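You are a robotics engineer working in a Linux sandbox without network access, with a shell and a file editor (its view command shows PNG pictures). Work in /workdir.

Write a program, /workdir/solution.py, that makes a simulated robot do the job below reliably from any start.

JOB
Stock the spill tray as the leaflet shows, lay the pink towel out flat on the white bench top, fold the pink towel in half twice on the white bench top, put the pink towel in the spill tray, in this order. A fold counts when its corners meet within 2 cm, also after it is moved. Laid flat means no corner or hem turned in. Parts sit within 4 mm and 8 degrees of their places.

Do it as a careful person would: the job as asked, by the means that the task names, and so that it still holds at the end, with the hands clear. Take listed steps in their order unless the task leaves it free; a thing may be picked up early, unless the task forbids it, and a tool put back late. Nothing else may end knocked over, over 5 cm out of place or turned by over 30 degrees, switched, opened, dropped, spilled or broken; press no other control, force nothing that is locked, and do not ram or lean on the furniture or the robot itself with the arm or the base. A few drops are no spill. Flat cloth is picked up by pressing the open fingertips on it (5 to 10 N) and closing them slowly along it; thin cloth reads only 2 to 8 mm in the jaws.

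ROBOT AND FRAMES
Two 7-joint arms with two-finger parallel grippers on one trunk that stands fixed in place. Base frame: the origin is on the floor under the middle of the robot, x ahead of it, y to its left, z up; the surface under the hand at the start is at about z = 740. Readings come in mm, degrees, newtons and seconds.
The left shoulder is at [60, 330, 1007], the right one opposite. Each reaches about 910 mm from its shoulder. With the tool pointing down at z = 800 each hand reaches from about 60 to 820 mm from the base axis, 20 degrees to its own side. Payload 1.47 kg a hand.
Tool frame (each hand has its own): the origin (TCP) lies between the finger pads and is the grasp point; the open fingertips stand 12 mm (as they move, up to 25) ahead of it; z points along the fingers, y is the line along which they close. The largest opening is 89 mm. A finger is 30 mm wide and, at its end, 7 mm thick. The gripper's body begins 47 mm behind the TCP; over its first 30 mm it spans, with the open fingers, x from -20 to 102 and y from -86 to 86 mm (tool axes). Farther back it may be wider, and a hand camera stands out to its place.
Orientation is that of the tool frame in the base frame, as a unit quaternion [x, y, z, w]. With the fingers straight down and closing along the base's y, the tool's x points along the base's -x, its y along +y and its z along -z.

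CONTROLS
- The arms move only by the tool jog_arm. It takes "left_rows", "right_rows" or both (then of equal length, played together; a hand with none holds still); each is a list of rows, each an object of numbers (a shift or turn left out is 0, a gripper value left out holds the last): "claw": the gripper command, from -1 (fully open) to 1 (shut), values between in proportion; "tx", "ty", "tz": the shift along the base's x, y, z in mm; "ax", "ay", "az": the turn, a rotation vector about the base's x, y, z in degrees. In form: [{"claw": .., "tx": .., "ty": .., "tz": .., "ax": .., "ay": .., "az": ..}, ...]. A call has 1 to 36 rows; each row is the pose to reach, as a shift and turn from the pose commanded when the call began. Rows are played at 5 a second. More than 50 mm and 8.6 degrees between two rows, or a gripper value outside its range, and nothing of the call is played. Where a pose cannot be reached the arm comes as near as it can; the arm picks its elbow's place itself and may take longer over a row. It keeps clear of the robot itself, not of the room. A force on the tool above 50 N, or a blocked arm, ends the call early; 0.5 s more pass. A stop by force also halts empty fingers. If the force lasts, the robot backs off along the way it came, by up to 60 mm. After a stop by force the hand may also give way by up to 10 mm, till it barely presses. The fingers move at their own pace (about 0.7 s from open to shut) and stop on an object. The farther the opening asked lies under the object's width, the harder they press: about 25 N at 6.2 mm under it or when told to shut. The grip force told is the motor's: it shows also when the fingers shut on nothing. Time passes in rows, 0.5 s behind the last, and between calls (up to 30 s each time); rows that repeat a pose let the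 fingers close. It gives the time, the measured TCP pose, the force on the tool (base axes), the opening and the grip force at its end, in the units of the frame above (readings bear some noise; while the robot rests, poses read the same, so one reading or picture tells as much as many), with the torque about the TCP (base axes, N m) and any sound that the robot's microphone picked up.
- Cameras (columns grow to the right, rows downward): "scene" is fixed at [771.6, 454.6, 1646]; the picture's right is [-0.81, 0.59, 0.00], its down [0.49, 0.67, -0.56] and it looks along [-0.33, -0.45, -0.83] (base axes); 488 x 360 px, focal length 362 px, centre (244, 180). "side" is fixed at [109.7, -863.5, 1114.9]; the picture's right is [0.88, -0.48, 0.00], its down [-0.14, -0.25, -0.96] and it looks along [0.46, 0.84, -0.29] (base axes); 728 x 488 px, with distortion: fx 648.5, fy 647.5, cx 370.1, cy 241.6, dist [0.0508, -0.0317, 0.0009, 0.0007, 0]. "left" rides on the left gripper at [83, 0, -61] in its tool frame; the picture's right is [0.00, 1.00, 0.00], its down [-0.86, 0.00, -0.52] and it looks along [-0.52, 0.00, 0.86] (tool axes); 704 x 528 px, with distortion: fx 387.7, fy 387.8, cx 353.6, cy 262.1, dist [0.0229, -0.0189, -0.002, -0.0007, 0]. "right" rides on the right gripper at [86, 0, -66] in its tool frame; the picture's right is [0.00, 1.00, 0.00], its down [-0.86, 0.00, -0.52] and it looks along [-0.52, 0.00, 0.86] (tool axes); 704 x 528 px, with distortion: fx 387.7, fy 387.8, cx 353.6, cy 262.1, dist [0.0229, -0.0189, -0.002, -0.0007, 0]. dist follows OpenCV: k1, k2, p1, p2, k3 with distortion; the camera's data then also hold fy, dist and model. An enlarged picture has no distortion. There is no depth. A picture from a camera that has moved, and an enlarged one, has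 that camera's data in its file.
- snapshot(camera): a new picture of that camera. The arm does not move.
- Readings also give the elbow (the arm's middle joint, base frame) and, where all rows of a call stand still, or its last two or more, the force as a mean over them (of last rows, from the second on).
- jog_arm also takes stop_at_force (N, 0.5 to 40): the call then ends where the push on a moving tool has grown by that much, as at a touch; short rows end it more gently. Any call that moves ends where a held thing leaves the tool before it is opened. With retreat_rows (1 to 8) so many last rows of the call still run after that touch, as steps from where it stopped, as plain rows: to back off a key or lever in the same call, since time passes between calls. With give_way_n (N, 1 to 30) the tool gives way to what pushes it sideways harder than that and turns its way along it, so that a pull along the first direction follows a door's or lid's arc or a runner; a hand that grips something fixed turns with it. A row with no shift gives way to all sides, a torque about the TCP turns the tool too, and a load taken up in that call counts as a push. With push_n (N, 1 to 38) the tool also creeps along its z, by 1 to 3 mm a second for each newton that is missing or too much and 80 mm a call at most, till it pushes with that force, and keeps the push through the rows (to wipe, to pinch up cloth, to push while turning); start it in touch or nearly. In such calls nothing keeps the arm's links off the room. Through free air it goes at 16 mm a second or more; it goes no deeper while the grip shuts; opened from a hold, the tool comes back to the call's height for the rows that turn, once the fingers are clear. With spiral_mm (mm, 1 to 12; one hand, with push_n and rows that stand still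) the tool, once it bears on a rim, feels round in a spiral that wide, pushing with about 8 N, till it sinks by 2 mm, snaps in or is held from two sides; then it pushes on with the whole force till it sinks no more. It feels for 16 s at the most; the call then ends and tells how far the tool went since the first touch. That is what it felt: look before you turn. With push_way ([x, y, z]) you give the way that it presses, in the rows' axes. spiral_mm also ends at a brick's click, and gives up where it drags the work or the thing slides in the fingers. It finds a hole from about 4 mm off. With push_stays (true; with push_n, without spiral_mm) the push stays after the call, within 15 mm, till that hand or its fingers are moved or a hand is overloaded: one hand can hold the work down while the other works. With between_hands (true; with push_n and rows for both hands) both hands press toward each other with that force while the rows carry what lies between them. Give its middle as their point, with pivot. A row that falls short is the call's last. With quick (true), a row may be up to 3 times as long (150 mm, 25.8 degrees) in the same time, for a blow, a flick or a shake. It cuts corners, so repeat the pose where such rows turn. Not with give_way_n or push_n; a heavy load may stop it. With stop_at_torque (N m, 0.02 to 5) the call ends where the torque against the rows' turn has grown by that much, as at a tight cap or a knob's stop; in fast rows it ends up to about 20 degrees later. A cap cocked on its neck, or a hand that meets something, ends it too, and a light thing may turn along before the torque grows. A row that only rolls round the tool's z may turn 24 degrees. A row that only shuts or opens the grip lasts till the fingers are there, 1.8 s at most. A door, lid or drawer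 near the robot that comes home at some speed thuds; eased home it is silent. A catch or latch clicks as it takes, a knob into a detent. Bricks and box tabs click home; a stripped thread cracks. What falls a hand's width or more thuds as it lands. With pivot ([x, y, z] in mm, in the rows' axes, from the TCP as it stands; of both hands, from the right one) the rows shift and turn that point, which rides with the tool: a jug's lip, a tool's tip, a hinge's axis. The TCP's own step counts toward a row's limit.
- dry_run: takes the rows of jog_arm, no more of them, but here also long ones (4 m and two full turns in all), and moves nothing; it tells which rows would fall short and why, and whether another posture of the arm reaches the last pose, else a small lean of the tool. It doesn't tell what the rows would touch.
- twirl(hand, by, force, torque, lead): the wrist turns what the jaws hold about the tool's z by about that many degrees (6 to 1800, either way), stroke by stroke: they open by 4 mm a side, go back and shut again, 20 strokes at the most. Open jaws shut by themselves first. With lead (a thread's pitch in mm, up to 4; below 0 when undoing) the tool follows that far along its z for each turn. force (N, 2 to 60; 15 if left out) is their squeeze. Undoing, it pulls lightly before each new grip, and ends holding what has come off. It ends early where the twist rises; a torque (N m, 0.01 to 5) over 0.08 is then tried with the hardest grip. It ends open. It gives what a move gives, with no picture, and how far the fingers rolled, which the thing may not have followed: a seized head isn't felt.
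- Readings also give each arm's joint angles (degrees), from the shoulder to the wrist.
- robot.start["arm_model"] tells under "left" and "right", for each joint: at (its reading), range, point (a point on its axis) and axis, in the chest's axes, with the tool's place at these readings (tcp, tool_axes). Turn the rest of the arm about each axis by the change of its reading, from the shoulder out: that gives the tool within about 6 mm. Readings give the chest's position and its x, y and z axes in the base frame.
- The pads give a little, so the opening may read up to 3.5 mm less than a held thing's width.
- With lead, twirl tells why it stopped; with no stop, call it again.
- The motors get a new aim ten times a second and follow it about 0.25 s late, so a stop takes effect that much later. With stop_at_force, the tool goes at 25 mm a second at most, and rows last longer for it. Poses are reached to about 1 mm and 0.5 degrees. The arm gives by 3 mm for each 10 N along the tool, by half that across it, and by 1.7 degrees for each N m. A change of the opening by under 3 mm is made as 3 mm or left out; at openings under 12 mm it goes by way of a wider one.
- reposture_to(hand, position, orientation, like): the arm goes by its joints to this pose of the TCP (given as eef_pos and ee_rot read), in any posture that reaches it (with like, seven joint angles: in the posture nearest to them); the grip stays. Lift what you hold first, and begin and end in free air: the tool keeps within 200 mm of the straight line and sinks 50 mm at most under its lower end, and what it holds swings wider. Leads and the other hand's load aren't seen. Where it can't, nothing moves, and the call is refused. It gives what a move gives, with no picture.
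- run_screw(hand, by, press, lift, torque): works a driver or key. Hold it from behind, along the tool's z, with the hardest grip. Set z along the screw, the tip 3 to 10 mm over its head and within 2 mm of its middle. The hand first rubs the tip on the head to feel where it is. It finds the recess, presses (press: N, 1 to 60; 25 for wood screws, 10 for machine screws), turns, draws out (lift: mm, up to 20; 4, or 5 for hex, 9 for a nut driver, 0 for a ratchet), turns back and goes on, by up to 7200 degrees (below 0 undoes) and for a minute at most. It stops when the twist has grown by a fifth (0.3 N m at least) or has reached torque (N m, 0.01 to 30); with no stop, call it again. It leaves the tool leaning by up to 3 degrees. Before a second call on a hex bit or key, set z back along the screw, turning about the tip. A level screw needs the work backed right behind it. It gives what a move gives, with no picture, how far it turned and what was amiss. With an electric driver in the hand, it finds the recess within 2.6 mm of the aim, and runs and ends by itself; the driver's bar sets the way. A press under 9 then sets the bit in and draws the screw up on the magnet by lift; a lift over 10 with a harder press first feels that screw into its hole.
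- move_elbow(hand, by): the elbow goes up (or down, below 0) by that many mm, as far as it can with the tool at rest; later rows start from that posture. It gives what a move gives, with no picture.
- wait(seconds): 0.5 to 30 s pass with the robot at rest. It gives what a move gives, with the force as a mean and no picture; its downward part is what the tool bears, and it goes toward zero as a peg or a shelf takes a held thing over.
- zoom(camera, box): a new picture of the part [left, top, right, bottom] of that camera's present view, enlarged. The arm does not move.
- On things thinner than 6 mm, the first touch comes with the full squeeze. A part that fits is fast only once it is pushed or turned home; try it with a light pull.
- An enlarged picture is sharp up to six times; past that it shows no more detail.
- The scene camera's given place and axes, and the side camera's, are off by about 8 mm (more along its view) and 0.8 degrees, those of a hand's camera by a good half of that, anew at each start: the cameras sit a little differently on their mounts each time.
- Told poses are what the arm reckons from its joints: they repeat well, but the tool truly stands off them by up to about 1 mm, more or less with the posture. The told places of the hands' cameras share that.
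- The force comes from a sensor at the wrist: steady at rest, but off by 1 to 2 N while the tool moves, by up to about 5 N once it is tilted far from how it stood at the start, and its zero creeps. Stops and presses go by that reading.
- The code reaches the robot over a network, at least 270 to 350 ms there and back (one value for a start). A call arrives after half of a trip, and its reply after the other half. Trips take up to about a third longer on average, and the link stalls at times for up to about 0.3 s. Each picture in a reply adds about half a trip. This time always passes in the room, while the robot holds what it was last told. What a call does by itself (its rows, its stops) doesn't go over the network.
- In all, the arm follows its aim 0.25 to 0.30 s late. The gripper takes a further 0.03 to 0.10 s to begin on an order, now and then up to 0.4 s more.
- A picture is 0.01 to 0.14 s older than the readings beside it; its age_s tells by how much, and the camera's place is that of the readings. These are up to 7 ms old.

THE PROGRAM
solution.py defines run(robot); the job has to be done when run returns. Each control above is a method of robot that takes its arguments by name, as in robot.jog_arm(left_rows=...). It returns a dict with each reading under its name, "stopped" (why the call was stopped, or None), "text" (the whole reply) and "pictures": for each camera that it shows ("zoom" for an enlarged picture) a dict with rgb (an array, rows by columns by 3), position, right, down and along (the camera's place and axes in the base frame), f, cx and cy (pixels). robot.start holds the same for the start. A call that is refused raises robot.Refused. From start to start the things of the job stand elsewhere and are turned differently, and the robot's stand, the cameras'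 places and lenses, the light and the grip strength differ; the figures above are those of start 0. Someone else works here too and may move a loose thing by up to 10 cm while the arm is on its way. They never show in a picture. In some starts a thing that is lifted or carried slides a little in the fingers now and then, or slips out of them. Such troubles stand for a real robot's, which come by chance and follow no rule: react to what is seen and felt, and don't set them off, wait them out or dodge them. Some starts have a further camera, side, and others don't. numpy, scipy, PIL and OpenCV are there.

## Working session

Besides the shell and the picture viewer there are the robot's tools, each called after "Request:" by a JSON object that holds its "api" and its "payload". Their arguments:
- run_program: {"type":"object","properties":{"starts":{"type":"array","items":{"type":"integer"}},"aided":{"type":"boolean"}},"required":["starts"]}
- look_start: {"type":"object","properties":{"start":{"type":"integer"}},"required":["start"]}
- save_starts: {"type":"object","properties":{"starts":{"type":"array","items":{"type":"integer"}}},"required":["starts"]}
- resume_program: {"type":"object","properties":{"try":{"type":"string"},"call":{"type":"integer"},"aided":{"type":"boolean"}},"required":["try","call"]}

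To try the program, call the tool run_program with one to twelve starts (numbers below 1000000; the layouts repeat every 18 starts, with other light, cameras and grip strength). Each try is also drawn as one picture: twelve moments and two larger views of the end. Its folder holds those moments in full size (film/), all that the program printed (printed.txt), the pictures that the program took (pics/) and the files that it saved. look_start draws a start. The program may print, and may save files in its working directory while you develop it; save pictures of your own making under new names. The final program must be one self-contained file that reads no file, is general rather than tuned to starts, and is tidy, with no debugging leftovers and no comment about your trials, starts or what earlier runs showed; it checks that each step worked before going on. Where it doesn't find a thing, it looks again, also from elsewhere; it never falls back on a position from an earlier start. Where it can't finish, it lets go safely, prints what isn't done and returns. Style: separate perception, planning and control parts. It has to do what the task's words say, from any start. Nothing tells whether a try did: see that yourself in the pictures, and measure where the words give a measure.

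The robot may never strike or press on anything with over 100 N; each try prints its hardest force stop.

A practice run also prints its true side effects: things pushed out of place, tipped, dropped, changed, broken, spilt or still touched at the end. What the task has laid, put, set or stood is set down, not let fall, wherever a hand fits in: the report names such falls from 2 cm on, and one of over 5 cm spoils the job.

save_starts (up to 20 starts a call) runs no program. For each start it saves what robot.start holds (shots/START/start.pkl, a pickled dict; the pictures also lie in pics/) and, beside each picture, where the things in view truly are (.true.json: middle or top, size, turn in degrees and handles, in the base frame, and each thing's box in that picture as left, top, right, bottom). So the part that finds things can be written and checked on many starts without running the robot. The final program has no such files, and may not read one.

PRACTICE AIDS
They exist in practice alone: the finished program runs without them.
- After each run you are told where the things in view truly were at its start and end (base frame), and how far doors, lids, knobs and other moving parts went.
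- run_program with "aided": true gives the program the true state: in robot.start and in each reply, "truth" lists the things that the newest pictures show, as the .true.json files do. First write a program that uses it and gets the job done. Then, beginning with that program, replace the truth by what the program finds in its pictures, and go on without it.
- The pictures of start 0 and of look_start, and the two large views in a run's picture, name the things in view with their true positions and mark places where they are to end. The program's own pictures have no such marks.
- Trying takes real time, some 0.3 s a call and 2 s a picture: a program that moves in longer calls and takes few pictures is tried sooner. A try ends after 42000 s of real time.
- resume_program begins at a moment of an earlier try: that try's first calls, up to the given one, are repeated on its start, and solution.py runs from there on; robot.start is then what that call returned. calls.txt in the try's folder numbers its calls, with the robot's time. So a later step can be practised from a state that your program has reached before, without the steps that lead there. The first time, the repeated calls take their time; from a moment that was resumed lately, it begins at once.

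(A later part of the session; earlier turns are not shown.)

```bash
cd /workdir && cat src/m_control.py src/p_bench.py src/q_stock.py
```

```text
# ======================================================================================
# Control
# ======================================================================================

FULL_OPENING = 89.0
ROWS_PER_SECOND = 5.0
ROWS_PER_CALL = 36
TURN_PER_ROW = 8.0
TURN_PER_CALL = 140.0
FELL_SHORT = "the arm fell short"


def claw_for(opening):
    return float(np.clip(1 - 2 * opening / FULL_OPENING, -1, 1))


class Rig:
    """The robot's arms, grippers and cameras, in terms of poses and views."""

    def __init__(self, robot):
        self.robot = robot
        self.reading = robot.start
        self.mounts = {hand: np.zeros(6) for hand in HANDS}
        self.whites = {}

    def call(self, control, **arguments):
        reply = getattr(self.robot, control)(**arguments)
        if "left_eef_pos" in reply:
            self.reading = reply
        return reply

    def pose(self, hand):
        pos = np.array(self.reading[f"{hand}_eef_pos"], float)
        axes = Rotation.from_quat(self.reading[f"{hand}_ee_rot"]).as_matrix()
        forearm = bearing(pos - self.reading[f"{hand}_elbow"])
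        wound = forearm + SIDE[hand] * (self.reading[f"{hand}_joint angles"][6] + 180.0)
        return Pose.from_axes(pos, axes, wound)

    def opening(self, hand):
        return self.reading[f"{hand}_opening"]

    def force(self, hand):
        return np.array(self.reading.get(f"{hand}_mean force", self.reading[f"{hand}_ft_force"]), float)

    def look(self, camera):
        picture = self.call("snapshot", camera=camera)["pictures"][camera]
        white = self.whites.setdefault(camera, white_of(picture["rgb"]))
        if camera in HANDS:
            return View(picture, white, self.mounts[camera], self.pose(camera), self.opening(camera))
        return View(picture, white)

    @staticmethod
    def row(start, pose, opening=None):
        turn = np.degrees(Rotation.from_matrix(pose.axes @ start.axes.T).as_rotvec())
        row = dict(zip(("tx", "ty", "tz", "ax", "ay", "az"), map(float, np.append(pose.pos - start.pos, turn))))
        if opening is not None:
            row["claw"] = claw_for(opening)
        return row

    def follow(self, paths, speed=220.0, openings=None, **options):
        """Take one or both hands through their waypoints, in step. Returns why it stopped early, or None."""
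        openings = openings or {}
        last = {hand: self.pose(hand) for hand in paths}
        steps = []
        for waypoints in zip(*paths.values()):
            goal = dict(zip(paths, waypoints))
            count = max(rows_between(last[hand], goal[hand], speed) for hand in paths)
            steps += [{h: last[h].toward(goal[h], (k + 1) / count) for h in paths} for k in range(count)]
            last = goal
        while steps:
            start = {hand: self.pose(hand) for hand in paths}
            count = 1
            while count < min(len(steps), ROWS_PER_CALL) and all(
                    turn_between(start[h], steps[count][h]) < TURN_PER_CALL for h in paths):
                count += 1
            rows = {f"{h}_rows": [self.row(start[h], step[h], openings.get(h)) for step in steps[:count]]
                    for h in paths}
            stopped = self.call("jog_arm", **rows, **options)["stopped"]
            if stopped:
                return stopped
            if not all(self.is_at(hand, steps[count - 1][hand], 12.0) for hand in paths):
                return FELL_SHORT
            steps = steps[count:]
        return None

    def move(self, hand, *waypoints, opening=None, **options):
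        return self.follow({hand: waypoints}, openings={hand: opening}, **options)

    def settle(self, hand, pose, tolerance=0.4):
        """Go the last little way to a pose."""
        for _ in range(2):
            if norm(self.pose(hand).pos - pose.pos) > tolerance:
                self.move(hand, pose, pose)

    def is_at(self, hand, pose, tolerance=6.0):
        now = self.pose(hand)
        return norm(now.pos - pose.pos) < tolerance and turn_between(now, pose) < 4

    def grip(self, openings):
        self.call("jog_arm", **{f"{hand}_rows": [{"claw": claw_for(opening)}] * 2 for hand, opening in openings.items()})

    def open_slowly(self, hands, opening):
        self.call("jog_arm", **{f"{hand}_rows": [{"claw": claw_for(step)} for step in np.linspace(
            min(self.opening(hand) + 10, opening), opening, 5)] for hand in hands})

    def press(self, hands, openings, push):
        """Keep these hands pushing along their fingers while they go through the openings."""
        self.call("jog_arm", push_n=push, **{f"{hand}_rows": [{"claw": claw_for(opening)} for opening in openings]
                                             for hand in hands})

    def reposture(self, hand, pose):
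        """Go by the joints, into the posture with the elbow up and the forearm untwisted."""
        outward = bearing(pose.pos - SHOULDER[hand])
        like = [-SIDE[hand] * outward, -15.0, 0.0, 110.0, 0.0, 85.0, SIDE[hand] * (pose.yaw - outward) - 180.0]
        try:
            self.call("reposture_to", hand=hand, position=[float(v) for v in pose.pos], like=[float(v) for v in like],
                      orientation=[float(v) for v in Rotation.from_matrix(pose.axes).as_quat()])
        except self.robot.Refused:
            self.move(hand, pose)


def rows_between(first, second, speed):
    turns = Rotation.from_matrix([first.toward(second, share).axes for share in np.linspace(0, 1, 13)])
    fastest = 12 * np.degrees((turns[1:] * turns[:-1].inv()).magnitude().max())
    return int(np.ceil(max(norm(second.pos - first.pos) * ROWS_PER_SECOND / speed, fastest / TURN_PER_ROW, 1.0)))


# ======================================================================================
# The job: getting about and looking round
# ======================================================================================

def parking(hand):
    return Pose(np.array([340.0, 480.0 * SIDE[hand], HIGH_Z]), 200.0 * SIDE[hand])


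class Worker:
    """Joins the rig and what is known of the bench."""

    def __init__(self, robot):
        self.rig = Rig(robot)
        self.world = World()

    def go(self, hand, goal, opening=None, load=None, but=()):
        """Take a hand to a pose, clear of all that is known. Returns why it stopped early, or None."""
        self.park(OTHER[hand])
        if load is None and self.rig.pose(hand).pos[2] > HIGH_Z - 10:
            self.swing_over(hand, goal)
        for last_try in (False, True):
            waypoints = route(hand, self.rig.pose(hand), goal, self.world, max(opening or 0.0, self.rig.opening(hand)),
                              load, but)
            stopped = self.rig.move(hand, *waypoints, opening=opening, speed=220.0 if load is None else 110.0)
            if stopped != FELL_SHORT or last_try:
                return stopped
            self.swing_over(hand, goal)

    def swing_over(self, hand, goal):
        """Come to high above a pose, in the arm's easiest posture."""
        self.rise(hand)
        self.rig.reposture(hand, drawn_in(hand, goal.at_z(max(HIGH_Z, goal.pos[2]))))

    def rise(self, hand):
        pose = self.rig.pose(hand)
        if pose.pos[2] < HIGH_Z - 10:
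            self.rig.move(hand, drawn_in(hand, pose.at_z(min(pose.pos[2] + 100, HIGH_Z))),
                          drawn_in(hand, pose.at_z(HIGH_Z)))

    def park(self, hand):
        if not self.rig.is_at(hand, parking(hand)):
            self.rise(hand)
            self.rig.reposture(hand, parking(hand))

    def look_from_above(self, hand, pose):
        self.park(OTHER[hand])
        self.rise(hand)
        if self.rig.is_at(hand, parking(hand)) or self.rig.move(hand, pose, opening=FULL_OPENING):
            self.rig.reposture(hand, pose)
        if self.rig.opening(hand) < FULL_OPENING - 5:
            self.rig.grip({hand: FULL_OPENING})
        return self.rig.look(hand)

    def find_tray(self):
        """The tray's rough place, seen from above; the scene camera tells where to look first."""
        hint = self.world.tray or spot_tray(self.rig.look("scene"))
        spots = ([hint.xy] if hint else []) + [np.array([480.0, y]) for y in (-300.0, -30.0, -560.0)]
        for _ in range(7):
            xy = spots.pop(0) if spots else np.array([480.0, -300.0])
            middle = at_height(xy, TRAY_TOP)
            view = self.look_from_above("right", viewing("right", middle, 430, middle_yaw("right", middle), slant=25))
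            tray = spot_tray(view)
            if tray is not None and norm(tray.xy - xy) < 50:
                return fit_tray([view], tray, hiding=replace(self.world, tray=tray).stocked_solids())[0]
            if tray is not None:
                spots.insert(0, tray.xy)
        raise Trouble("the tray was not found")

    def calibrate_right(self):
        """See the tray from all round with the right hand, which gives its place and the camera's mount."""
        for _ in range(3):
            tray = self.find_tray()
            middle = at_height(tray.xy, TRAY_TOP)
            views = [self.look_from_above("right", viewing("right", middle, height,
                                                           middle_yaw("right", middle) + turn, aside, slant))
                     for turn, height, aside, slant in ((-125, 420, 110, 20), (-45, 350, -90, 18),
                                                        (45, 430, -120, 24), (125, 350, 90, 18))]
            places = [place for place in (spot_tray(view, tray) for view in views) if place is not None]
            if len(places) < 3:
                continue
            rough = Place(np.median([p.xy for p in places], 0),
                          tray.yaw + np.median([wrap(p.yaw - tray.yaw) for p in places]))
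            tray, mount, share = fit_tray(views, rough, free_mount=True)
            if share > 0.5:
                self.world.tray, self.rig.mounts["right"] = tray, mount
                return views
        raise Trouble("the tray could not be measured")

    def calibrate_left(self):
        """The left camera's mount, from the tray's known place."""
        middle = at_height(self.world.tray.xy, TRAY_TOP)
        views = [self.look_from_above("left", aiming("left", middle + shift, middle, twist, slant))
                 for shift, twist, slant in (([-30, 260, 330], 22, 20), ([-90, 170, 290], -22, 20))]
        rough = spot_tray(views[-1], self.world.tray)
        if rough is not None and norm(rough.xy - self.world.tray.xy) < 22:
            _, mount, share = fit_tray(views, self.world.tray, place_doubt=0.0, free_mount=True)
            if share > 0.45:
                self.rig.mounts["left"] = mount
                return views
        return None

    def survey(self):
        """Calibrate the hand cameras and find everything on the bench."""
        for hand in HANDS:
            self.park(hand)
        for _ in range(3):
            views = self.calibrate_right()
            more = self.calibrate_left()
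            if more:
                break
        else:
            raise Trouble("the left camera could not be calibrated")
        views += more + self.sweep("left") + [self.rig.look("scene")]
        self.world.leaflet = spot_leaflet(views, self.world.tray)
        self.world.front_x = spot_front_edge(views[:-1], self.world.tray)
        if self.world.leaflet is None or self.world.front_x is None:
            raise Trouble("the leaflet or the bench's edge was not found")
        self.note_things(views)

    def sweep(self, hand):
        """Pictures of a hand's half of the bench."""
        views = []
        for y in (170.0, 460.0):
            pos = np.array([540.0, SIDE[hand] * y, 1130.0])
            views.append(self.look_from_above(hand, drawn_in(hand, Pose(pos, SIDE[hand] * 270.0))))
        return views

    def note_things(self, views, items=KIT, fallen=False):
        """Take the towel and these items to be where most of the pictures agree that they are."""
        world = self.world
        cloths = [cloth for cloth in map(spot_cloth, views) if cloth is not None and cloth.is_whole]
        if cloths:
            world.towel = hull_of(cloths[0].outline)
        for item in items:
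            votes = [(score ** 3 * (1.0 if view.hand_pose else 0.5), index, frame) for index, view in enumerate(views)
                     for score, frame in spot_item(view, item, world.levels_at, fallen)[:3] if score > 0.55]
            support = [weight + sum({i: w for w, i, f in reversed(votes) if norm(f.pos - frame.pos) < 40}.values())
                       for weight, _, frame in votes]
            if votes:
                world.loose[item] = votes[int(np.argmax(support))][2]


# ======================================================================================
# The job: stocking the tray
# ======================================================================================

PECKS = 2.3 * np.array([(0, 0), (1, 0), (-1, 0), (0, 1), (0, -1), (1, 1), (-1, -1), (1, -1), (-1, 1), (2, 0), (-2, 0)])


class Stocker:
    def __init__(self, worker):
        self.worker, self.rig, self.world = worker, worker.rig, worker.world

    def stock(self, item):
        """Seat an item in its pocket; if it cannot be taken for that as it is, first set it where it can."""
        for _ in range(14):
            if item in self.world.stocked:
                return
            if item not in self.world.loose:
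                self.search(item)
            direct = grasps(self.world, "right", item, self.world.loose[item], for_pocket=True)
            if not direct:
                if not self.shift(item):
                    self.make_room(item)
                continue
            grasp = self.take(item, direct[0], True)
            if grasp is not None:
                self.seat(item, grasp)
        raise Trouble(f"the {item.name} is not in its pocket")

    def shift(self, item):
        """Have either hand set the item down in a better place. False if neither can get at it."""
        options = [grasp for hand in HANDS for grasp in grasps(self.world, hand, item, self.world.loose[item])]
        grasp = self.take(item, min(options, key=lambda option: option.cost), False) if options else None
        if grasp is not None:
            self.relay(item, grasp)
        return bool(options)

    def make_room(self, item):
        """Set aside a neighbour of an item that no hand can get at; failing that, have it looked for again."""
        loose = self.world.loose
        distances = {other: norm(frame.pos - loose[item].pos) for other, frame in loose.items() if other != item}
        if not any(self.shift(other) for other in sorted(distances, key=distances.get) if distances[other] < 170):
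            del loose[item]

    def search(self, item):
        for hand in sorted(HANDS, key=lambda h: self.rig.is_at(h, parking(h))):
            self.worker.note_things(self.worker.sweep(hand) + [self.rig.look("scene")], [item], fallen=True)
            if item in self.world.loose:
                return
        raise Trouble(f"the {item.name} was not found")

    def measure(self, hand, item):
        """Look at an item from where the hand is and note it as stocked, loose or lost. Returns a loose one's pose."""
        view = self.rig.look(hand)
        self.world.loose.pop(item, None)
        self.follow_others(view)
        if is_seated(view, item, self.world.pocket(item)):
            self.world.stocked.append(item)
            return None
        for score, frame in spot_item(view, item, self.world.levels_at, fallen=True)[:3]:
            share = score - 0.05
            if frame.is_upright:
                frame, share = fit_top(view, item, frame)
            if score > 0.55 and share > 0.5:
                self.world.loose[item] = frame
                return frame
        return None

    def follow_others(self, view):
        """Note where loose items that the picture shows clearly have been moved to."""
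        for item, before in self.world.loose.items():
            for score, frame in spot_item(view, item, self.world.levels_at, fallen=True)[:1]:
                if score > 0.8 and 12 < norm(item_middle(item, frame) - item_middle(item, before)) < 130:
                    self.world.loose[item] = frame

    def take(self, item, grasp, for_pocket):
        """Look, close in and grip. Returns the grasp as made, or None if the item was not as expected."""
        hand, expected = grasp.hand, self.world.loose[item]
        self.worker.go(hand, grasp.backed_off(LOOK_BACK), FULL_OPENING)
        frame = self.measure(hand, item)
        if frame is None or norm(frame.pos - expected.pos) > 20:
            return None
        options = [option for option in grasps(self.world, hand, item, frame, for_pocket)
                   if turn_between(option.pose, grasp.pose) < 25]
        if not options:
            return None
        grasp = min(options, key=lambda option: turn_between(option.pose, grasp.pose))
        self.rig.move(hand, grasp.backed_off(LOOK_BACK), grasp.backed_off(item.height - item.grip_height + 36.0))
        again = self.measure(hand, item)
        if again is not None and norm(item_middle(item, again) - item_middle(item, frame)) < 7:
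            if not self.rig.move(hand, grasp.pose, opening=grasp.opening, stop_at_force=7):
                self.rig.settle(hand, grasp.pose)
                self.rig.grip({hand: grasp.width + 6})
                self.rig.grip({hand: grasp.width - 7})
                if self.holds(grasp):
                    return grasp
            self.rig.grip({hand: grasp.opening})
        self.rig.move(hand, grasp.backed_off(LOOK_BACK))
        return None

    def holds(self, grasp):
        return abs(self.rig.opening(grasp.hand) - grasp.width + 0.5) < 3.5

    def carry(self, item, grasp, goal):
        """Take the held item to a pose. If it is lost on the way, rise and look for it."""
        self.worker.go(grasp.hand, goal, load=grasp.held.to_base(item_solid(item)), but=[item])
        return self.still_holds(item, grasp)

    def still_holds(self, item, grasp):
        if self.holds(grasp):
            return True
        pose = self.rig.pose(grasp.hand)
        self.rig.move(grasp.hand, drawn_in(grasp.hand, pose.shifted(60 * UP)), opening=grasp.opening)
        self.worker.look_from_above(grasp.hand, viewing(grasp.hand, at_height(pose.pos, BENCH_Z), 400, pose.yaw))
        self.measure(grasp.hand, item)
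        return False

    def as_held(self, item, grasp):
        """The grasp as it now is, seen by the hand's camera."""
        return replace(grasp, pose=self.rig.pose(grasp.hand),
                       held=spot_in_hand(self.rig.look(grasp.hand), item, grasp.held))

    def relay(self, item, grasp):
        """Set the held item down where the right hand can take it better."""
        hand = grasp.hand
        goal = next(relay_poses(self.world, item, grasp), grasp.pose)
        if not self.carry(item, grasp, goal.shifted(50 * UP)):
            return
        self.rig.move(hand, goal.shifted(-12 * UP), stop_at_force=3, speed=25)
        if self.still_holds(item, grasp):
            self.rig.grip({hand: grasp.opening})
            grasp = replace(grasp, pose=self.rig.pose(hand))
            frame = grasp.pose.carrying(grasp.held)
            self.world.loose[item] = resting(item, item_middle(item, frame)[:2], frame.axes)
            self.rig.move(hand, grasp.backed_off(LOOK_BACK))

    def check_tray(self, item, grasp):
        """Refine the tray's place from a picture past the held item. False if the tray is no longer there."""
        view = self.rig.look("right")
        hiding = self.world.stocked_solids() + [view.hand_pose.carrying(grasp.held).to_base(item_solid(item))]
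        tray = refine_tray(view, self.world.tray, hiding)
        self.world.tray = tray or self.world.tray
        return tray is not None

    def bring_to_pocket(self, item, grasp):
        """Bring the held item over its pocket, along the rack's free part. Returns the grasp as it then is, or None."""
        over = pocket_pose(self.world, item).shifted((TRAY_TOP - TRAY_FLOOR + 50) * UP)
        if not self.carry(item, grasp, over.shifted(35 * heading(self.world.tray.yaw))):
            return None
        if not self.check_tray(item, grasp):
            self.relay(item, replace(grasp, pose=self.rig.pose("right")))
            self.world.tray = self.worker.find_tray()
            return None
        self.rig.move("right", pocket_pose(self.world, item).at_z(over.pos[2]), speed=60)
        return self.as_held(item, grasp) if self.still_holds(item, grasp) else None

    def seat(self, item, grasp):
        """Put the held item in its pocket and look at it there; if it will not go in, set it down again."""
        now = self.bring_to_pocket(item, grasp)
        if now is None:
            return
        swung = now.held.axes[:, 2] @ grasp.held.axes[:, 2] < 0.999
        if swung or not self.insert(item, grasp):
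            if self.still_holds(item, now):
                self.relay(item, replace(now, pose=self.rig.pose("right")))
            return
        self.rig.grip({"right": grasp.width + 16})
        self.rig.move("right", self.rig.pose("right").at_z(TRAY_FLOOR + item.grip_height + LOOK_BACK + 15))
        self.rig.grip({"right": FULL_OPENING})
        self.measure("right", item)

    def insert(self, item, grasp):
        """Lower the item till it bears; while that is on the pocket's rim, lift it and try beside. False if in vain."""
        seated = pocket_pose(self.world, item)
        over = z = self.rig.pose("right").pos[2]
        for offset in PECKS:
            goal = seated.shifted(turn2(self.world.tray.yaw) @ offset)
            self.rig.move("right", self.rig.pose("right").at_z(z), goal.at_z(z), goal.at_z(z), speed=40)
            self.rig.move("right", goal.shifted(-6 * UP), stop_at_force=4, speed=25)
            pose = self.rig.pose("right")
            if not self.holds(grasp):
                return True
            if pose.pos[2] < goal.pos[2] + 12 or pose.carrying(self.as_held(item, grasp).held).pos[2] < TRAY_FLOOR + 14:
                return True
            z = pose.pos[2] + 6
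        self.rig.move("right", self.rig.pose("right").at_z(over))
        return False
```

```bash
cd /workdir && cat dev/x_spy.py dev/x_towel.py dev/x_all.py dev/res.sh dev/tl.sh dev/lg.sh dev/build.sh; cat /tmp/exp.py; cat dev/show.py dev/zooms.py
```

```text
import pickle, time, traceback
np.set_printoptions(suppress=True, linewidth=200, precision=1)
class Spy:
    """Development wrapper: keeps the truth and the pictures."""
    def __init__(self, robot):
        self._r=robot; self.start=robot.start; self.Refused=robot.Refused; self.T={}; self.n=0; self.data=[]; self.reading=robot.start; self.rig=None; self.real={}; self.t0=time.time()
        self._note(robot.start)
    def _note(self,r):
        for t in r.get('truth',[]):
            if 'centre' in t: self.T[t['name']]=t
    def __getattr__(self,name):
        def f(**k):
            t0=time.time(); r=getattr(self._r,name)(**k); self.n+=1; self._note(r); self.real[name]=self.real.get(name,0)+time.time()-t0
            if 'left_eef_pos' in r: self.reading=r
            if r.get('stopped'): print('  [%d] stopped: %s'%(self.n,r['stopped'][:90]))
            for c,p in r.get('pictures',{}).items():
                cam=k.get('camera',c)
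                self.data.append(dict(tag=str(self.n),cam=cam,pic=p,truth=r.get('truth',[]),white=None if self.rig is None else self.rig.whites.get(cam),mount=None if self.rig is None or cam not in HANDS else self.rig.mounts[cam].copy(),reading={a:b for a,b in self.reading.items() if a not in('pictures','truth','text')}))
            return r
        return f
    def dump(self): print('REAL',round(time.time()-self.t0),{k:round(v) for k,v in self.real.items()},len(self.data),'pics'); pickle.dump(self.data,open('data.pkl','wb'))
    def err(self,name,place,period=360):
        t=self.T.get(name)
        return None if t is None or place is None else '%s %.1f z%d tilt%d'%((place.xy-t['centre'][:2]).round(1),wrap(place.yaw-t['yaw'],period),t['foot_top_z'][0],t['tilt'])
    def ferr(self,item,f):
        t=self.T.get(item.name)
        return None if t is None or f is None else '%s %.1f %s | z%d tilt%d'%((item_middle(item,f)-t['centre']).round(1),0 if item.is_round else wrap(f.yaw-t['yaw'],90),'up' if f.is_upright else 'LYING %d'%f.yaw,t['foot_top_z'][0],t['tilt'])
def trace(spy,obj,name,show=lambda r,*a,**k:r):
    f=getattr(obj,name) if not isinstance(obj,dict) else obj[name]
    def g(*a,**k):
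        r=f(*a,**k); print('  [%d t%d] %s'%(spy.n,spy.reading['time'],name),show(r,*a,**k)); return r
    if isinstance(obj,dict): obj[name]=g
    else: setattr(obj,name,g)
def trace_stock(spy,w,st):
    def inh(it):
        t=spy.T.get(it.name); return t and ((w.rig.pose('right').to_local(t['centre'])-[0,0,it.grip_height-it.height/2]).round(1),t['tilt'])
    trace(spy,st,'measure',lambda r,h,it:(h,it.name[:8],spy.ferr(it,r)))
    trace(spy,st,'search',lambda r,it:spy.ferr(it,w.world.loose.get(it)))
    trace(spy,st,'take',lambda r,it,g,fp:(g.hand,r is not None,'lean',round(norm(g.pose.lean)),fp))
    trace(spy,st,'relay',lambda r,it,g:spy.ferr(it,w.world.loose.get(it)))
    trace(spy,st,'as_held',lambda r,it,g:((r.held.pos-g.held.pos).round(1),'true',inh(it)))
    trace(spy,st,'insert',lambda r,it,g:(r,(w.rig.pose('right').pos-pocket_pose(w.world,it).pos).round(1)))
    trace(spy,st.seat.__func__.__globals__,'refine_tray',lambda r,*a:spy.err('spill tray',r))
    trace(spy,st.seat.__func__.__globals__,'fit_tray',lambda r,*a,**k:round(float(r[2]),2))
    trace(spy,st,'make_room')
    f=w.rig.follow
    def follow(paths,*a,**k):
        r=f(paths,*a,**k)
        if r==FELL_SHORT: print('  [%d] FELL SHORT'%spy.n,{h:(w.rig.pose(h).pos.round(),p[-1].pos.round(),round(p[-1].yaw),w.rig.reading[h+'_joint angles']) for h,p in paths.items()},[b for a,b in w.rig.reading.items() if 'reach' in a])
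        return r
    w.rig.follow=follow
def do_stock(spy,w):
    st=Stocker(w); trace_stock(spy,w,st)
    w.survey()
    print('mounts',{h:w.rig.mounts[h].round(2).tolist() for h in HANDS},'tray',spy.err('spill tray',w.world.tray),'leaf',spy.err('leaflet',w.world.leaflet),w.world.front_x,w.rig.reading['time'])
    for it,p in w.world.loose.items(): print('  ',it.name,spy.ferr(it,p))
    for it in KIT:
        st.stock(it); print('STOCKED',it.name,spy.ferr(it,w.world.pocket(it)),w.rig.reading['time'],spy.n)
    print('STATE',[[*map(float,p.xy.round(1)),round(float(p.yaw),1)] for p in (w.world.tray,w.world.leaflet)]+[w.world.front_x,[w.rig.mounts[h].round(2).tolist() for h in HANDS],[[round(float(x),3) for x in w.rig.whites[h]] for h in HANDS]])
def corners(spy): return np.array(spy.T['pink towel']['own_corners']) if 'pink towel' in spy.T else np.zeros((4,3))
def tinfo(spy):
    t=spy.T.get('pink towel')
    if not t: return ''
    c=corners(spy); d=np.linalg.norm(c[:,None,:2]-c[None,:,:2],axis=2)
    return 'open %.2f top %d z%s d01,12,23,30,02,13 %s'%(t['lies_open'],t['top_z'],(c[:,2]-743).astype(int).tolist(),[int(d[a,b]) for a,b in((0,1),(1,2),(2,3),(3,0),(0,2),(1,3))])
def rel(spy,way):
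    c=corners(spy); c=c[np.argsort(c[:,2])]; A=np.array([way,across(way)]).T
    if np.ptp(c[:,:2]@A,axis=0).max()<90: return ' REL %s'%((c[1:,:2]-c[0,:2])@A).round().astype(int).tolist()
    lo,hi=c[:2],c[2:]; lo=lo[np.argsort(lo[:,1])]; hi=hi[np.argsort(hi[:,1])]; A[:,1]*=np.sign(A[1,1])
    return ' REL %s'%((hi-lo)[:,:2]@A).round().astype(int).tolist()
def which(spy,xy):
    d=np.linalg.norm(corners(spy)[:,:2]-xy[:2],axis=1); return '%d@%d'%(d.argmin(),d.min())
def trace_towel(spy,w,f):
    H=f.hands; G=f.finish.__func__.__globals__
    def obs(r,folds=0,*a):
        c=r.corners(); sides=np.linalg.norm(np.roll(c,-1,0)-c,axis=1)
        return 'f%d cover %.2f mid %s ang %d sides %s mis %s dbt %s | %s'%(folds,r.cover,r.middle.astype(int),wrap(bearing(c[1]-c[0])-90,180),sides.round().astype(int),np.array(r.misfit(TOWEL_SHAPES[folds][0])).round().astype(int),np.sort([t.doubt for t in r.tips()])[:4].max(initial=0).round(1),tinfo(spy)+(rel(spy,f.loose_way) if folds and f.loose_way is not None else ''))
    trace(spy,H,'observe',obs)
    g=H.take
    def take(cloth,poses,pinch):
        tags={h:which(spy,p.pos) for h,p in poses.items()}
        try: r=g(cloth,poses,pinch)
        except Mishap: print('  [%d] take FAILED'%spy.n,tags,{h:w.rig.pose(h).pos.round() for h in poses}); raise
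        print('  [%d] take'%spy.n,tags,{h[0]:(r[h].astype(int).tolist(),w.rig.opening(h)) for h in poses}); return r
    H.take=take
    p0=w.rig.press
    def press(hands,*a):
        p0(hands,*a)
        if min(w.rig.opening(h) for h in hands)<3 or len(hands)==1: print('  [%d] press'%spy.n,{h[0]:(w.rig.opening(h),w.rig.pose(h).pos[2],w.rig.force(h)[2]) for h in hands})
    w.rig.press=press
    trace(spy,G,'laying',lambda r,room,hold,span:('span',round(span),'side',hold.side,'way',r[0][-1].way,'drag',round(norm((r[0][-1].middle-r[1][-1].middle)[:2])),'end',r[1][-1].middle[:2].round()))
    trace(spy,f,'shake_out',lambda r,*a:a[-1]); trace(spy,f,'recover',lambda r,*a:'')
    c0=H.carry
    def carry(paths,*a):
        try: c0(paths,*a)
        except Mishap: print('  [%d] carry LOST'%spy.n,{h[0]:(w.rig.opening(h),w.rig.pose(h).pos.round(),p[-1].pos.round()) for h,p in paths.items()}); raise
    H.carry=carry
def do_towel(spy,w):
    f=Folder(w); trace_towel(spy,w,f)
    f.finish(); print('DONE',spy.n,tinfo(spy))
def snap(rig,point,half=110,cams=('side','scene')):
    for cam in cams:
        if cam not in FIXED:
            try: FIXED[cam]=View(rig.robot._r.snapshot(camera=cam)['pictures'][cam],np.ones(3))
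            except Exception: FIXED[cam]=None
        v=FIXED[cam]
        if v is None: continue
        px=v.project(np.array(point,float)); r=half/v.pixel_size(point); h,w_=v.rgb.shape[:2]
        box=[max(px[0]-r*1.3,0),max(px[1]-r,0),min(px[0]+r*1.3,w_),min(px[1]+r,h)]
        if box[2]-box[0]>10 and box[3]-box[1]>10: rig.call('zoom',camera=cam,box=[int(b) for b in box]); return
FIXED={}
def run(robot):
    import sys; sys.stdout=open('log.txt','w',buffering=1)
    spy=Spy(robot); w=Worker(spy); spy.rig=w.rig
    try:
        do_stock(spy,w); print('TOWEL from',spy.n); do_towel(spy,w)
        for h in HANDS: w.park(h)
    except Exception: traceback.print_exc(file=sys.stdout)
    spy.dump()
#!/bin/bash
# res.sh run "python lines to run with spy,w,rig,f"  -> builds a program that resumes with that run's known state
cd /workdir
{ echo "STATE=$(grep -h '^STATE' runs/$1/log.txt | head -1 | cut -c7-)"
cat <<'PY'
def run(robot):
    import sys; sys.stdout=open('log.txt','w',buffering=1)
    spy=Spy(robot); w=Worker(spy); spy.rig=rig=w.rig; print('STATE',STATE)
    w.world=World(Place(np.array(STATE[0][:2]),STATE[0][2]),Place(np.array(STATE[1][:2]),STATE[1][2]),STATE[2],None,{},list(KIT))
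    rig.mounts.update({'left':np.array(STATE[3][0]),'right':np.array(STATE[3][1])})
    rig.whites.update({h:np.float32(x) for h,x in zip(HANDS,STATE[4])} if len(STATE)>4 else {})
    w.world.towel=rectangle((200,300),(STATE[2]+200,100))
    f=Folder(w); trace_towel(spy,w,f)
    try:
PY
echo "${2:-f.finish()}" | sed 's/^/        /'
cat <<'PY'
        print('DONE',spy.n,tinfo(spy))
    except Exception: traceback.print_exc(file=sys.stdout)
    spy.dump()
PY
} > dev/x_res.py
dev/build.sh dev/x_spy.py dev/x_towel.py dev/x_res.py
#!/bin/bash
# tl.sh run : the towel part of a log
sed -n '/^STATE/,$p' /workdir/runs/$1/log.txt | grep -v -E "^STATE|^TOWEL|the force on the tool changed|^    |Traceback|recover *$" | sed 's/array//g; s/np.float64//g; s/  */ /g; s/d01,12,23,30,02,13/d/; s/observe //; s/\.\]/]/g; s/\. / /g' | cut -c1-${W:-200}
#!/bin/bash
# lg.sh run [from-line-pattern count]
grep -v -E "the force on the tool changed|^    |^  File|Traceback" /workdir/runs/$1/log.txt | sed 's/array//g; s/  */ /g' | cut -c1-${W:-170}
#!/bin/bash
# usage: build.sh [extra dev files]
cd /workdir; cat src/*.py "$@" > solution.py; python3 -m py_compile solution.py && wc -l solution.py
H=f.hands; f.loose_way=way=np.array([0.,-1]); w.world.towel=rectangle((130,190),(470,52))
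c=H.observe(2); room=Room(w.world); pose,up,down=into_tray(room,c,way)
def st(tag):
    p=rig.pose('right').pos; snap(rig,p-[0,0,45],95); print('  [%d]'%spy.n,tag,p.round(),rig.opening('right'),rig.force('right').round(1),tinfo(spy),rel(spy,way))
sh=H.take(c,{'right':pose},PILE_PINCH)['right']; st('pinched')
H.carry({'right':[p.shifted(sh) for p in up]}); st('up'); w.world.towel=None
H.carry({'right':route('right',rig.pose('right'),down[0],w.world,30.,block((-45,45),(-75,75),(0,175),25.))},110); st('over')
H.carry({'right':down[1:4]},100); st('half')
H.carry({'right':down[4:5]},100); st('low')
H.carry({'right':down[5:]},100); st('down')
rig.press(['right'],[0,0,0,0,0]+list(np.linspace(26,84,14)),6); st('opened')
H.leave(['right']); w.world.towel=w.world.tray.to_base(rectangle(WELL_SIZE,WELL_CENTRE)); H.observe(2,TRAY_FLOOR)
"""show.py cols scale run:tag,tag ..."""
import sys;sys.path.insert(0,'/workdir/dev')
from montage import *
ims=[]
for a in sys.argv[3:]:
    run,tags=a.split(':'); d=pickle.load(open(f'/workdir/runs/{run}/data.pkl','rb')); es=[]
    for t in tags.split(','):
        if '-' in t: lo,hi=map(int,t.split('-')); es+=[x for x in d if lo<=int(x['tag'])<=hi]
        else: es+=[x for x in d if int(x['tag'])>=int(t)][:1]
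    for e in es:
        im=e['pic']['rgb'][...,::-1].copy(); cv2.putText(im,f"{run[-7:]} {e['tag']} {e['cam']}",(5,25),0,0.8,(0,0,255),2); ims.append(im)
cv2.imwrite('/workdir/view/a.png',mont(ims,int(sys.argv[1]),float(sys.argv[2])))
import pickle,cv2,sys,glob,numpy as np
sys.path.insert(0,'/workdir/dev'); from montage import mont
ims=[]
for run in sys.argv[2:]:
    d=pickle.load(open(f'/workdir/runs/{run}/data.pkl','rb'))
    for e in [e for e in d[:-1] if e['cam'] in('side','scene')]+d[-1:]:
        im=cv2.resize(e['pic']['rgb'][...,::-1],(400,300),interpolation=cv2.INTER_AREA); cv2.putText(im,e['tag'],(5,20),0,0.6,(0,0,255),2); ims.append(im)
cv2.imwrite('/workdir/view/a.png',mont(ims,int(sys.argv[1]),1.0))
```

```bash
cd /workdir && ls runs | tr '\n' ' '; echo; for r in 017 018 019 020 021 022 023; do for d in runs/${r}_*; do echo "== $d"; ls $d | tr '\n' ' '; echo; tail -n 7 $d/log.txt 2>/dev/null | cut -c1-220; done; done; python3 -c "import mujoco" 2>&1 | tail -1
```

```text
002_start0 003_start0 003_start4 003_start8 004_start0 004_start8 005_start0 005_start1 005_start2 005_start3 005_start4 005_start5 006_start0 007_start0 008_start0 009_start0 010_start0 011_start0 012_start0 013_start0 014_start0 015_start0 016_start0 017_start0 018_start0 019_start0 020_start0 021_start0 022_start0 023_start0 024_start0 025_start0 026_start1 026_start10 026_start11 026_start12 026_start2 026_start3 026_start4 026_start5 026_start6 026_start7 026_start8 026_start9 027_start10 027_start11 027_start13 027_start14 027_start15 027_start16 027_start17 027_start2 027_start5 027_start7 027_start8 027_start9 028_start17 029_start17 030_start17 031_start17 032_start17 
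== runs/017_start0
calls.txt data.pkl film film.png log.txt pics printed.txt solution.py 
[7]  [[565, 318, 743], [550, -56, 744], [552, -58, 756], [570, 319, 756]] sides [ 14. 374.  12. 377.] open 0.48 top 761.0 t 517.4
Pose(pos=array([506.7, 252.9, 792. ]), yaw=270.94156424471356, lean=array([  0.7, -40. ]))
[9]  [[565, 318, 743], [514, 75, 839], [525, 72, 845], [570, 319, 756]] sides [ 14. 266.  13. 266.] open 0.32 top 889.0 t 521.6
[11]  [[565, 318, 743], [530, 214, 764], [538, 218, 769], [570, 319, 756]] sides [ 14. 112.  10. 107.] open 0.26 top 790.0 t 525.8
[13] fold2 [[564, 320, 743], [564, 308, 762], [563, 323, 756], [571, 321, 752]] sides [11. 22. 16.  9.] open 0.26 top 777.0 t 529.9
  corners rel [[0, 0, 0], [0, -12, 19], [-1, 3, 13], [7, 1, 9]] max 15.033296378372908
REAL 97 {'snapshot': 3, 'reposture_to': 2, 'jog_arm': 83, 'zoom': 9} 7 pics
== runs/018_start0
calls.txt data.pkl film film.png log.txt pics printed.txt solution.py 
[7]  [[571, 305, 743], [571, -65, 744], [572, -46, 761], [576, 305, 756]] sides [ 14. 370.  26. 351.] open 0.51 top 761.0 t 519.0
Pose(pos=array([544.3, 274.1, 792. ]), yaw=183.268514594134, lean=array([  0.5, -30. ]))
[9]  [[571, 305, 743], [599, -29, 756], [567, 114, 895], [576, 305, 756]] sides [ 14. 335. 202. 236.] open 0.41 top 895.0 t 523.2
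[11]  [[571, 305, 743], [644, 101, 743], [566, 272, 786], [576, 305, 756]] sides [ 14. 217. 193.  46.] open 0.36 top 786.0 t 527.4
[13] fold2 [[571, 305, 743], [644, 101, 743], [549, 305, 755], [576, 305, 756]] sides [ 14. 217. 225.  27.] open 0.36 top 777.0 t 531.7
  corners rel [[0, 0, 0], [73, -204, 0], [-22, 0, 12], [5, 0, 13]] max 225.03555274667156
REAL 78 {'snapshot': 3, 'reposture_to': 2, 'jog_arm': 66, 'zoom': 7} 7 pics
== runs/019_start0
calls.txt data.pkl film film.png log.txt pics printed.txt solution.py 
[7]  [[566, 288, 743], [571, -22, 743], [578, -22, 750], [571, 288, 756]] sides [ 14. 310.  10. 310.] open 0.41 top 782.0 t 516.8
the arm fell short {'left': (array([-2.7,  2. , -5.4]), 0.5122635864644773)} {'left_joint angles': [24.5, 4.9, -1.3, 113.2, 0.3, 61.8, 26.3], 'right_joint angles': [-27.0, -30.7, -0.8, 123.4, -0.5, 87.3, -7.6]}
[9]  [[571, 130, 776], [567, 122, 762], [562, 111, 772], [568, 169, 780]] sides [39. 17. 16. 59.] open 0.08 top 957.0 t 520.1
[11]  [[575, 207, 746], [569, 202, 743], [569, 190, 743], [575, 210, 766]] sides [20.  8. 12. 31.] open 0.23 top 782.0 t 525.9
[13] fold2 [[575, 208, 746], [570, 203, 743], [570, 191, 743], [575, 210, 766]] sides [20.  8. 12. 30.] open 0.25 top 774.0 t 530.3
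  corners rel [[0, 0, 0], [-5, -5, -3], [-5, -17, -3], [0, 2, 20]] max 19.6468827043885
REAL 124 {'snapshot': 3, 'reposture_to': 1, 'jog_arm': 110, 'zoom': 10} 7 pics
== runs/020_start0
calls.txt data.pkl film film.png log.txt pics printed.txt solution.py 
  corners rel [[0, 0, 0], [-1, 34, 54], [-5, 31, 30], [4, 22, 23]] max 34.0147027033899
[15]  [[501, -219, 769], [497, -187, 823], [494, -189, 800], [502, -198, 792]] sides [31. 63. 23. 14.] open 0.11 top 953.0 t 565.8
[19]  [[503, -242, 747], [503, -231, 777], [497, -215, 769], [504, -214, 764]] sides [33. 32. 19.  9.] open 0.2 top 793.0 t 571.6
  corners rel [[0, 0, 0], [0, 11, 30], [-6, 27, 22], [1, 28, 17]] max 28.0178514522438
[21]  [[503, -242, 747], [502, -228, 777], [496, -212, 768], [503, -211, 763]] sides [35. 33. 19.  9.] open 0.23 top 792.0 t 577.5
  corners rel [[0, 0, 0], [-1, 14, 30], [-7, 30, 21], [0, 31, 16]] max 31.0
REAL 196 {'snapshot': 4, 'jog_arm': 170, 'reposture_to': 4, 'zoom': 18} 10 pics
== runs/021_start0
calls.txt data.pkl film film.png log.txt pics printed.txt solution.py 
  corners rel [[0, 0, 0], [43, -15, 41], [37, 1, 29], [33, -1, 12]] max 45.5411901469428
[14]  [[440, -224, 747], [507, -240, 759], [486, -221, 747], [479, -224, 747]] sides [39. 70. 31.  8.] open 0.16 top 801.0 t 564.7
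  corners rel [[0, 0, 0], [67, -16, 12], [46, 3, 0], [39, 0, 0]] max 68.8839603971781
  corners rel [[0, 0, 0], [64, -4, 9], [46, 4, 0], [39, 0, 0]] max 64.1248781675256
[16]  [[440, -224, 747], [504, -228, 756], [486, -220, 747], [479, -224, 747]] sides [39. 65. 22.  8.] open 0.18 top 804.0 t 573.0
  corners rel [[0, 0, 0], [64, -4, 9], [46, 4, 0], [39, 0, 0]] max 64.1248781675256
REAL 212 {'snapshot': 2, 'jog_arm': 193, 'reposture_to': 4, 'zoom': 13} 6 pics
== runs/022_start0
calls.txt data.pkl film film.png log.txt pics printed.txt solution.py 
  corners rel [[0, 0, 0], [0, 53, 39], [-1, 50, 15], [1, 41, 4]] max 53.0
[14]  [[519, -311, 746], [506, -243, 769], [510, -254, 747], [519, -275, 747]] sides [36. 73. 25. 23.] open 0.14 top 807.0 t 565.8
  corners rel [[0, 0, 0], [-13, 68, 23], [-9, 57, 1], [0, 36, 1]] max 69.2314957226839
  corners rel [[0, 0, 0], [-2, 71, 16], [-8, 57, 1], [0, 36, 1]] max 71.02816342831905
[16]  [[519, -311, 746], [517, -240, 762], [511, -254, 747], [519, -275, 747]] sides [36. 73. 21. 22.] open 0.16 top 804.0 t 573.9
  corners rel [[0, 0, 0], [-2, 71, 16], [-8, 57, 1], [0, 36, 1]] max 71.02816342831905
REAL 214 {'snapshot': 2, 'jog_arm': 195, 'reposture_to': 5, 'zoom': 13} 6 pics
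== runs/023_start0
calls.txt data.pkl film film.png log.txt pics printed.txt solution.py 
  corners rel [[0, 0, 0], [17, -10, 23], [14, 5, 20], [9, -1, 0]] max 19.7
[12]  [[533, 316, 743], [534, 309, 761], [532, 323, 755], [540, 317, 749]] sides [ 9. 19. 15. 12.] open 0.19 top 792.0 t 559.7
  corners rel [[0, 0, 0], [1, -7, 18], [-1, 7, 12], [7, 1, 6]] max 14.1
  corners rel [[0, 0, 0], [5, -10, 18], [-2, 6, 13], [6, 1, 8]] max 17.5
[14]  [[554, 327, 743], [559, 317, 761], [552, 333, 756], [560, 328, 751]] sides [10. 21. 18. 11.] open 0.24 top 782.0 t 564.5
  corners rel [[0, 0, 0], [5, -10, 18], [-2, 6, 13], [6, 1, 8]] max 17.5
REAL 181 {'snapshot': 2, 'jog_arm': 164, 'reposture_to': 3, 'zoom': 12} 7 pics
```

```bash
cd /workdir && cat src/a_geometry.py | sed -n 1,150p; grep -n "^def \|^class \|^[A-Z_]* = " src/h_plan.py
```

```text
"""Stock the spill tray, spread the pink towel, fold it twice and put it in the tray.

Parts: geometry, perception, planning, control, and the job that ties them together.
Units are mm, degrees and newtons, in the robot's base frame.
"""
import itertools
from dataclasses import dataclass, field, replace

import cv2
import numpy as np
from scipy import ndimage
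from scipy.optimize import least_squares
from scipy.spatial import ConvexHull, cKDTree
from scipy.spatial.transform import Rotation

# ======================================================================================
# Geometry
# ======================================================================================

BENCH_Z = 740.0
HANDS = ("left", "right")
SIDE = {"left": 1.0, "right": -1.0}
OTHER = {"left": "right", "right": "left"}
FINGERS_DOWN = np.diag([-1.0, 1.0, -1.0])
UP = np.array([0.0, 0.0, 1.0])


class Trouble(Exception):
    """A step could not be done."""


def heading(degrees):
    return np.array([np.cos(np.radians(degrees)), np.sin(np.radians(degrees))])


def bearing(vector):
    return float(np.degrees(np.arctan2(vector[1], vector[0])))


def wrap(angle, period=360.0):
    return (angle + period / 2) % period - period / 2


def norm(vector):
    return float(np.linalg.norm(vector))


def unit(vector):
    return np.asarray(vector, float) / max(norm(vector), 1e-9)


def across(vector):
    return np.array([-vector[1], vector[0]])


def turn2(degrees):
    c, s = heading(degrees)
    return np.array([[c, -s], [s, c]])


def turn3(rotvec_degrees):
    return Rotation.from_rotvec(np.radians(rotvec_degrees)).as_matrix()


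def turn_onto(first, second):
    """The smallest turn that takes one direction onto another."""
    axis = np.cross(first, second)
    return turn3(unit(axis) * np.degrees(np.arctan2(norm(axis), first @ second)))


def at_height(xy, z):
    """Plane points, one or many, raised to the height z."""
    xy = np.asarray(xy, float)[..., :2]
    return np.concatenate([xy, np.broadcast_to(np.asarray(z, float)[..., None], xy.shape[:-1] + (1,))], -1)


def rectangle(size, centre=(0.0, 0.0)):
    return np.array([[-1, -1], [1, -1], [1, 1], [-1, 1]]) * np.asarray(size, float) / 2 + centre


def circle(diameter, centre=(0.0, 0.0), count=32):
    return heading(np.arange(count) * 360.0 / count).T * diameter / 2 + centre


def outside_by(polygon, points):
    """Signed distance of plane points from a convex, anticlockwise polygon (below 0 inside)."""
    points = np.atleast_2d(points)[:, :2]
    edges = np.roll(polygon, -1, 0) - polygon
    offsets = points[:, None] - polygon[None]
    share = np.clip((offsets * edges).sum(-1) / np.maximum((edges ** 2).sum(-1), 1e-9), 0, 1)
    distance = np.linalg.norm(offsets - share[..., None] * edges, axis=-1).min(1)
    inside = (edges[:, 0] * offsets[..., 1] - edges[:, 1] * offsets[..., 0] >= 0).all(1)
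    return np.where(inside, -distance, distance)


@dataclass(frozen=True)
class Place:
    """Where a thing stands on the bench."""
    xy: np.ndarray
    yaw: float = 0.0

    def to_base(self, local):
        local = np.asarray(local, float)
        return np.concatenate([local[..., :2] @ turn2(self.yaw).T + self.xy, local[..., 2:]], -1)

    def to_local(self, points):
        points = np.asarray(points, float)
        return np.concatenate([(points[..., :2] - self.xy) @ turn2(self.yaw), points[..., 2:]], -1)


class Rigid:
    """Something with a place, pos, and its own axes, the columns of axes."""

    def to_base(self, local):
        return np.asarray(local, float) @ self.axes.T + self.pos

    def to_local(self, points):
        return (np.asarray(points, float) - self.pos) @ self.axes

    def relative(self, frame):
        return Frame(self.to_local(frame.pos), self.axes.T @ frame.axes)

    def carrying(self, frame):
        return Frame(self.to_base(frame.pos), self.axes @ frame.axes)


@dataclass(frozen=True)
class Frame(Rigid):
    """An item's pose, in the base frame or a hand's: pos is its foot, and its z runs to its top."""
    pos: np.ndarray
    axes: np.ndarray

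    @property
    def is_upright(self):
        return self.axes[2, 2] > 0.9

    @property
    def yaw(self):
        return bearing(self.axes[:, 0 if self.is_upright else 2])


@dataclass(frozen=True)
class Pose(Rigid):
    """A hand's pose.

    yaw is the way its camera faces, counted without wrapping as the wrist winds up; lean is
    the level direction that the fingers are swung toward, its length being the angle.
    """
    pos: np.ndarray
    yaw: float
6:SHOULDER = {hand: np.array([60.0, 330.0 * SIDE[hand], 1007.0]) for hand in HANDS}
7:ARM_SPAN = (150.0, 634.0)
9:CAMERA_IN_TOOL = np.array([85.0, 0.0, -63.0])
10:HIGH_Z = 1100.0
11:ROOM_TO_SLIDE = 30.0
15:class World:
53:class Obstacles:
63:class Relief:
83:def block(xs, ys, zs, spacing=15.0):
88:def hand_points(opening):
99:def in_reach(hand, pose):
107:def middle_yaw(hand, xy):
112:def wound(hand, xy, yaw):
117:def can_take(hand, pose):
121:def route(hand, start, goal, world, opening, load=None, but=()):
144:def drawn_in(hand, pose):
153:def viewing(hand, point, height, yaw, aside=0.0, slant=17.0):
161:def aiming(hand, pos, point, twist=0.0, slant=17.0):
172:LOOK_BACK = 115.0
173:LEANS = (0, 10, -10, 18, -18, 26, -26, 34, 42)
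177:class Grasp:
198:def upright_holds(item, frame, leans):
208:def lying_holds(item, frame):
220:def grasps(world, hand, item, frame, for_pocket=False):
244:def pocket_pose(world, item):
258:def relay_poses(world, item, grasp):
```

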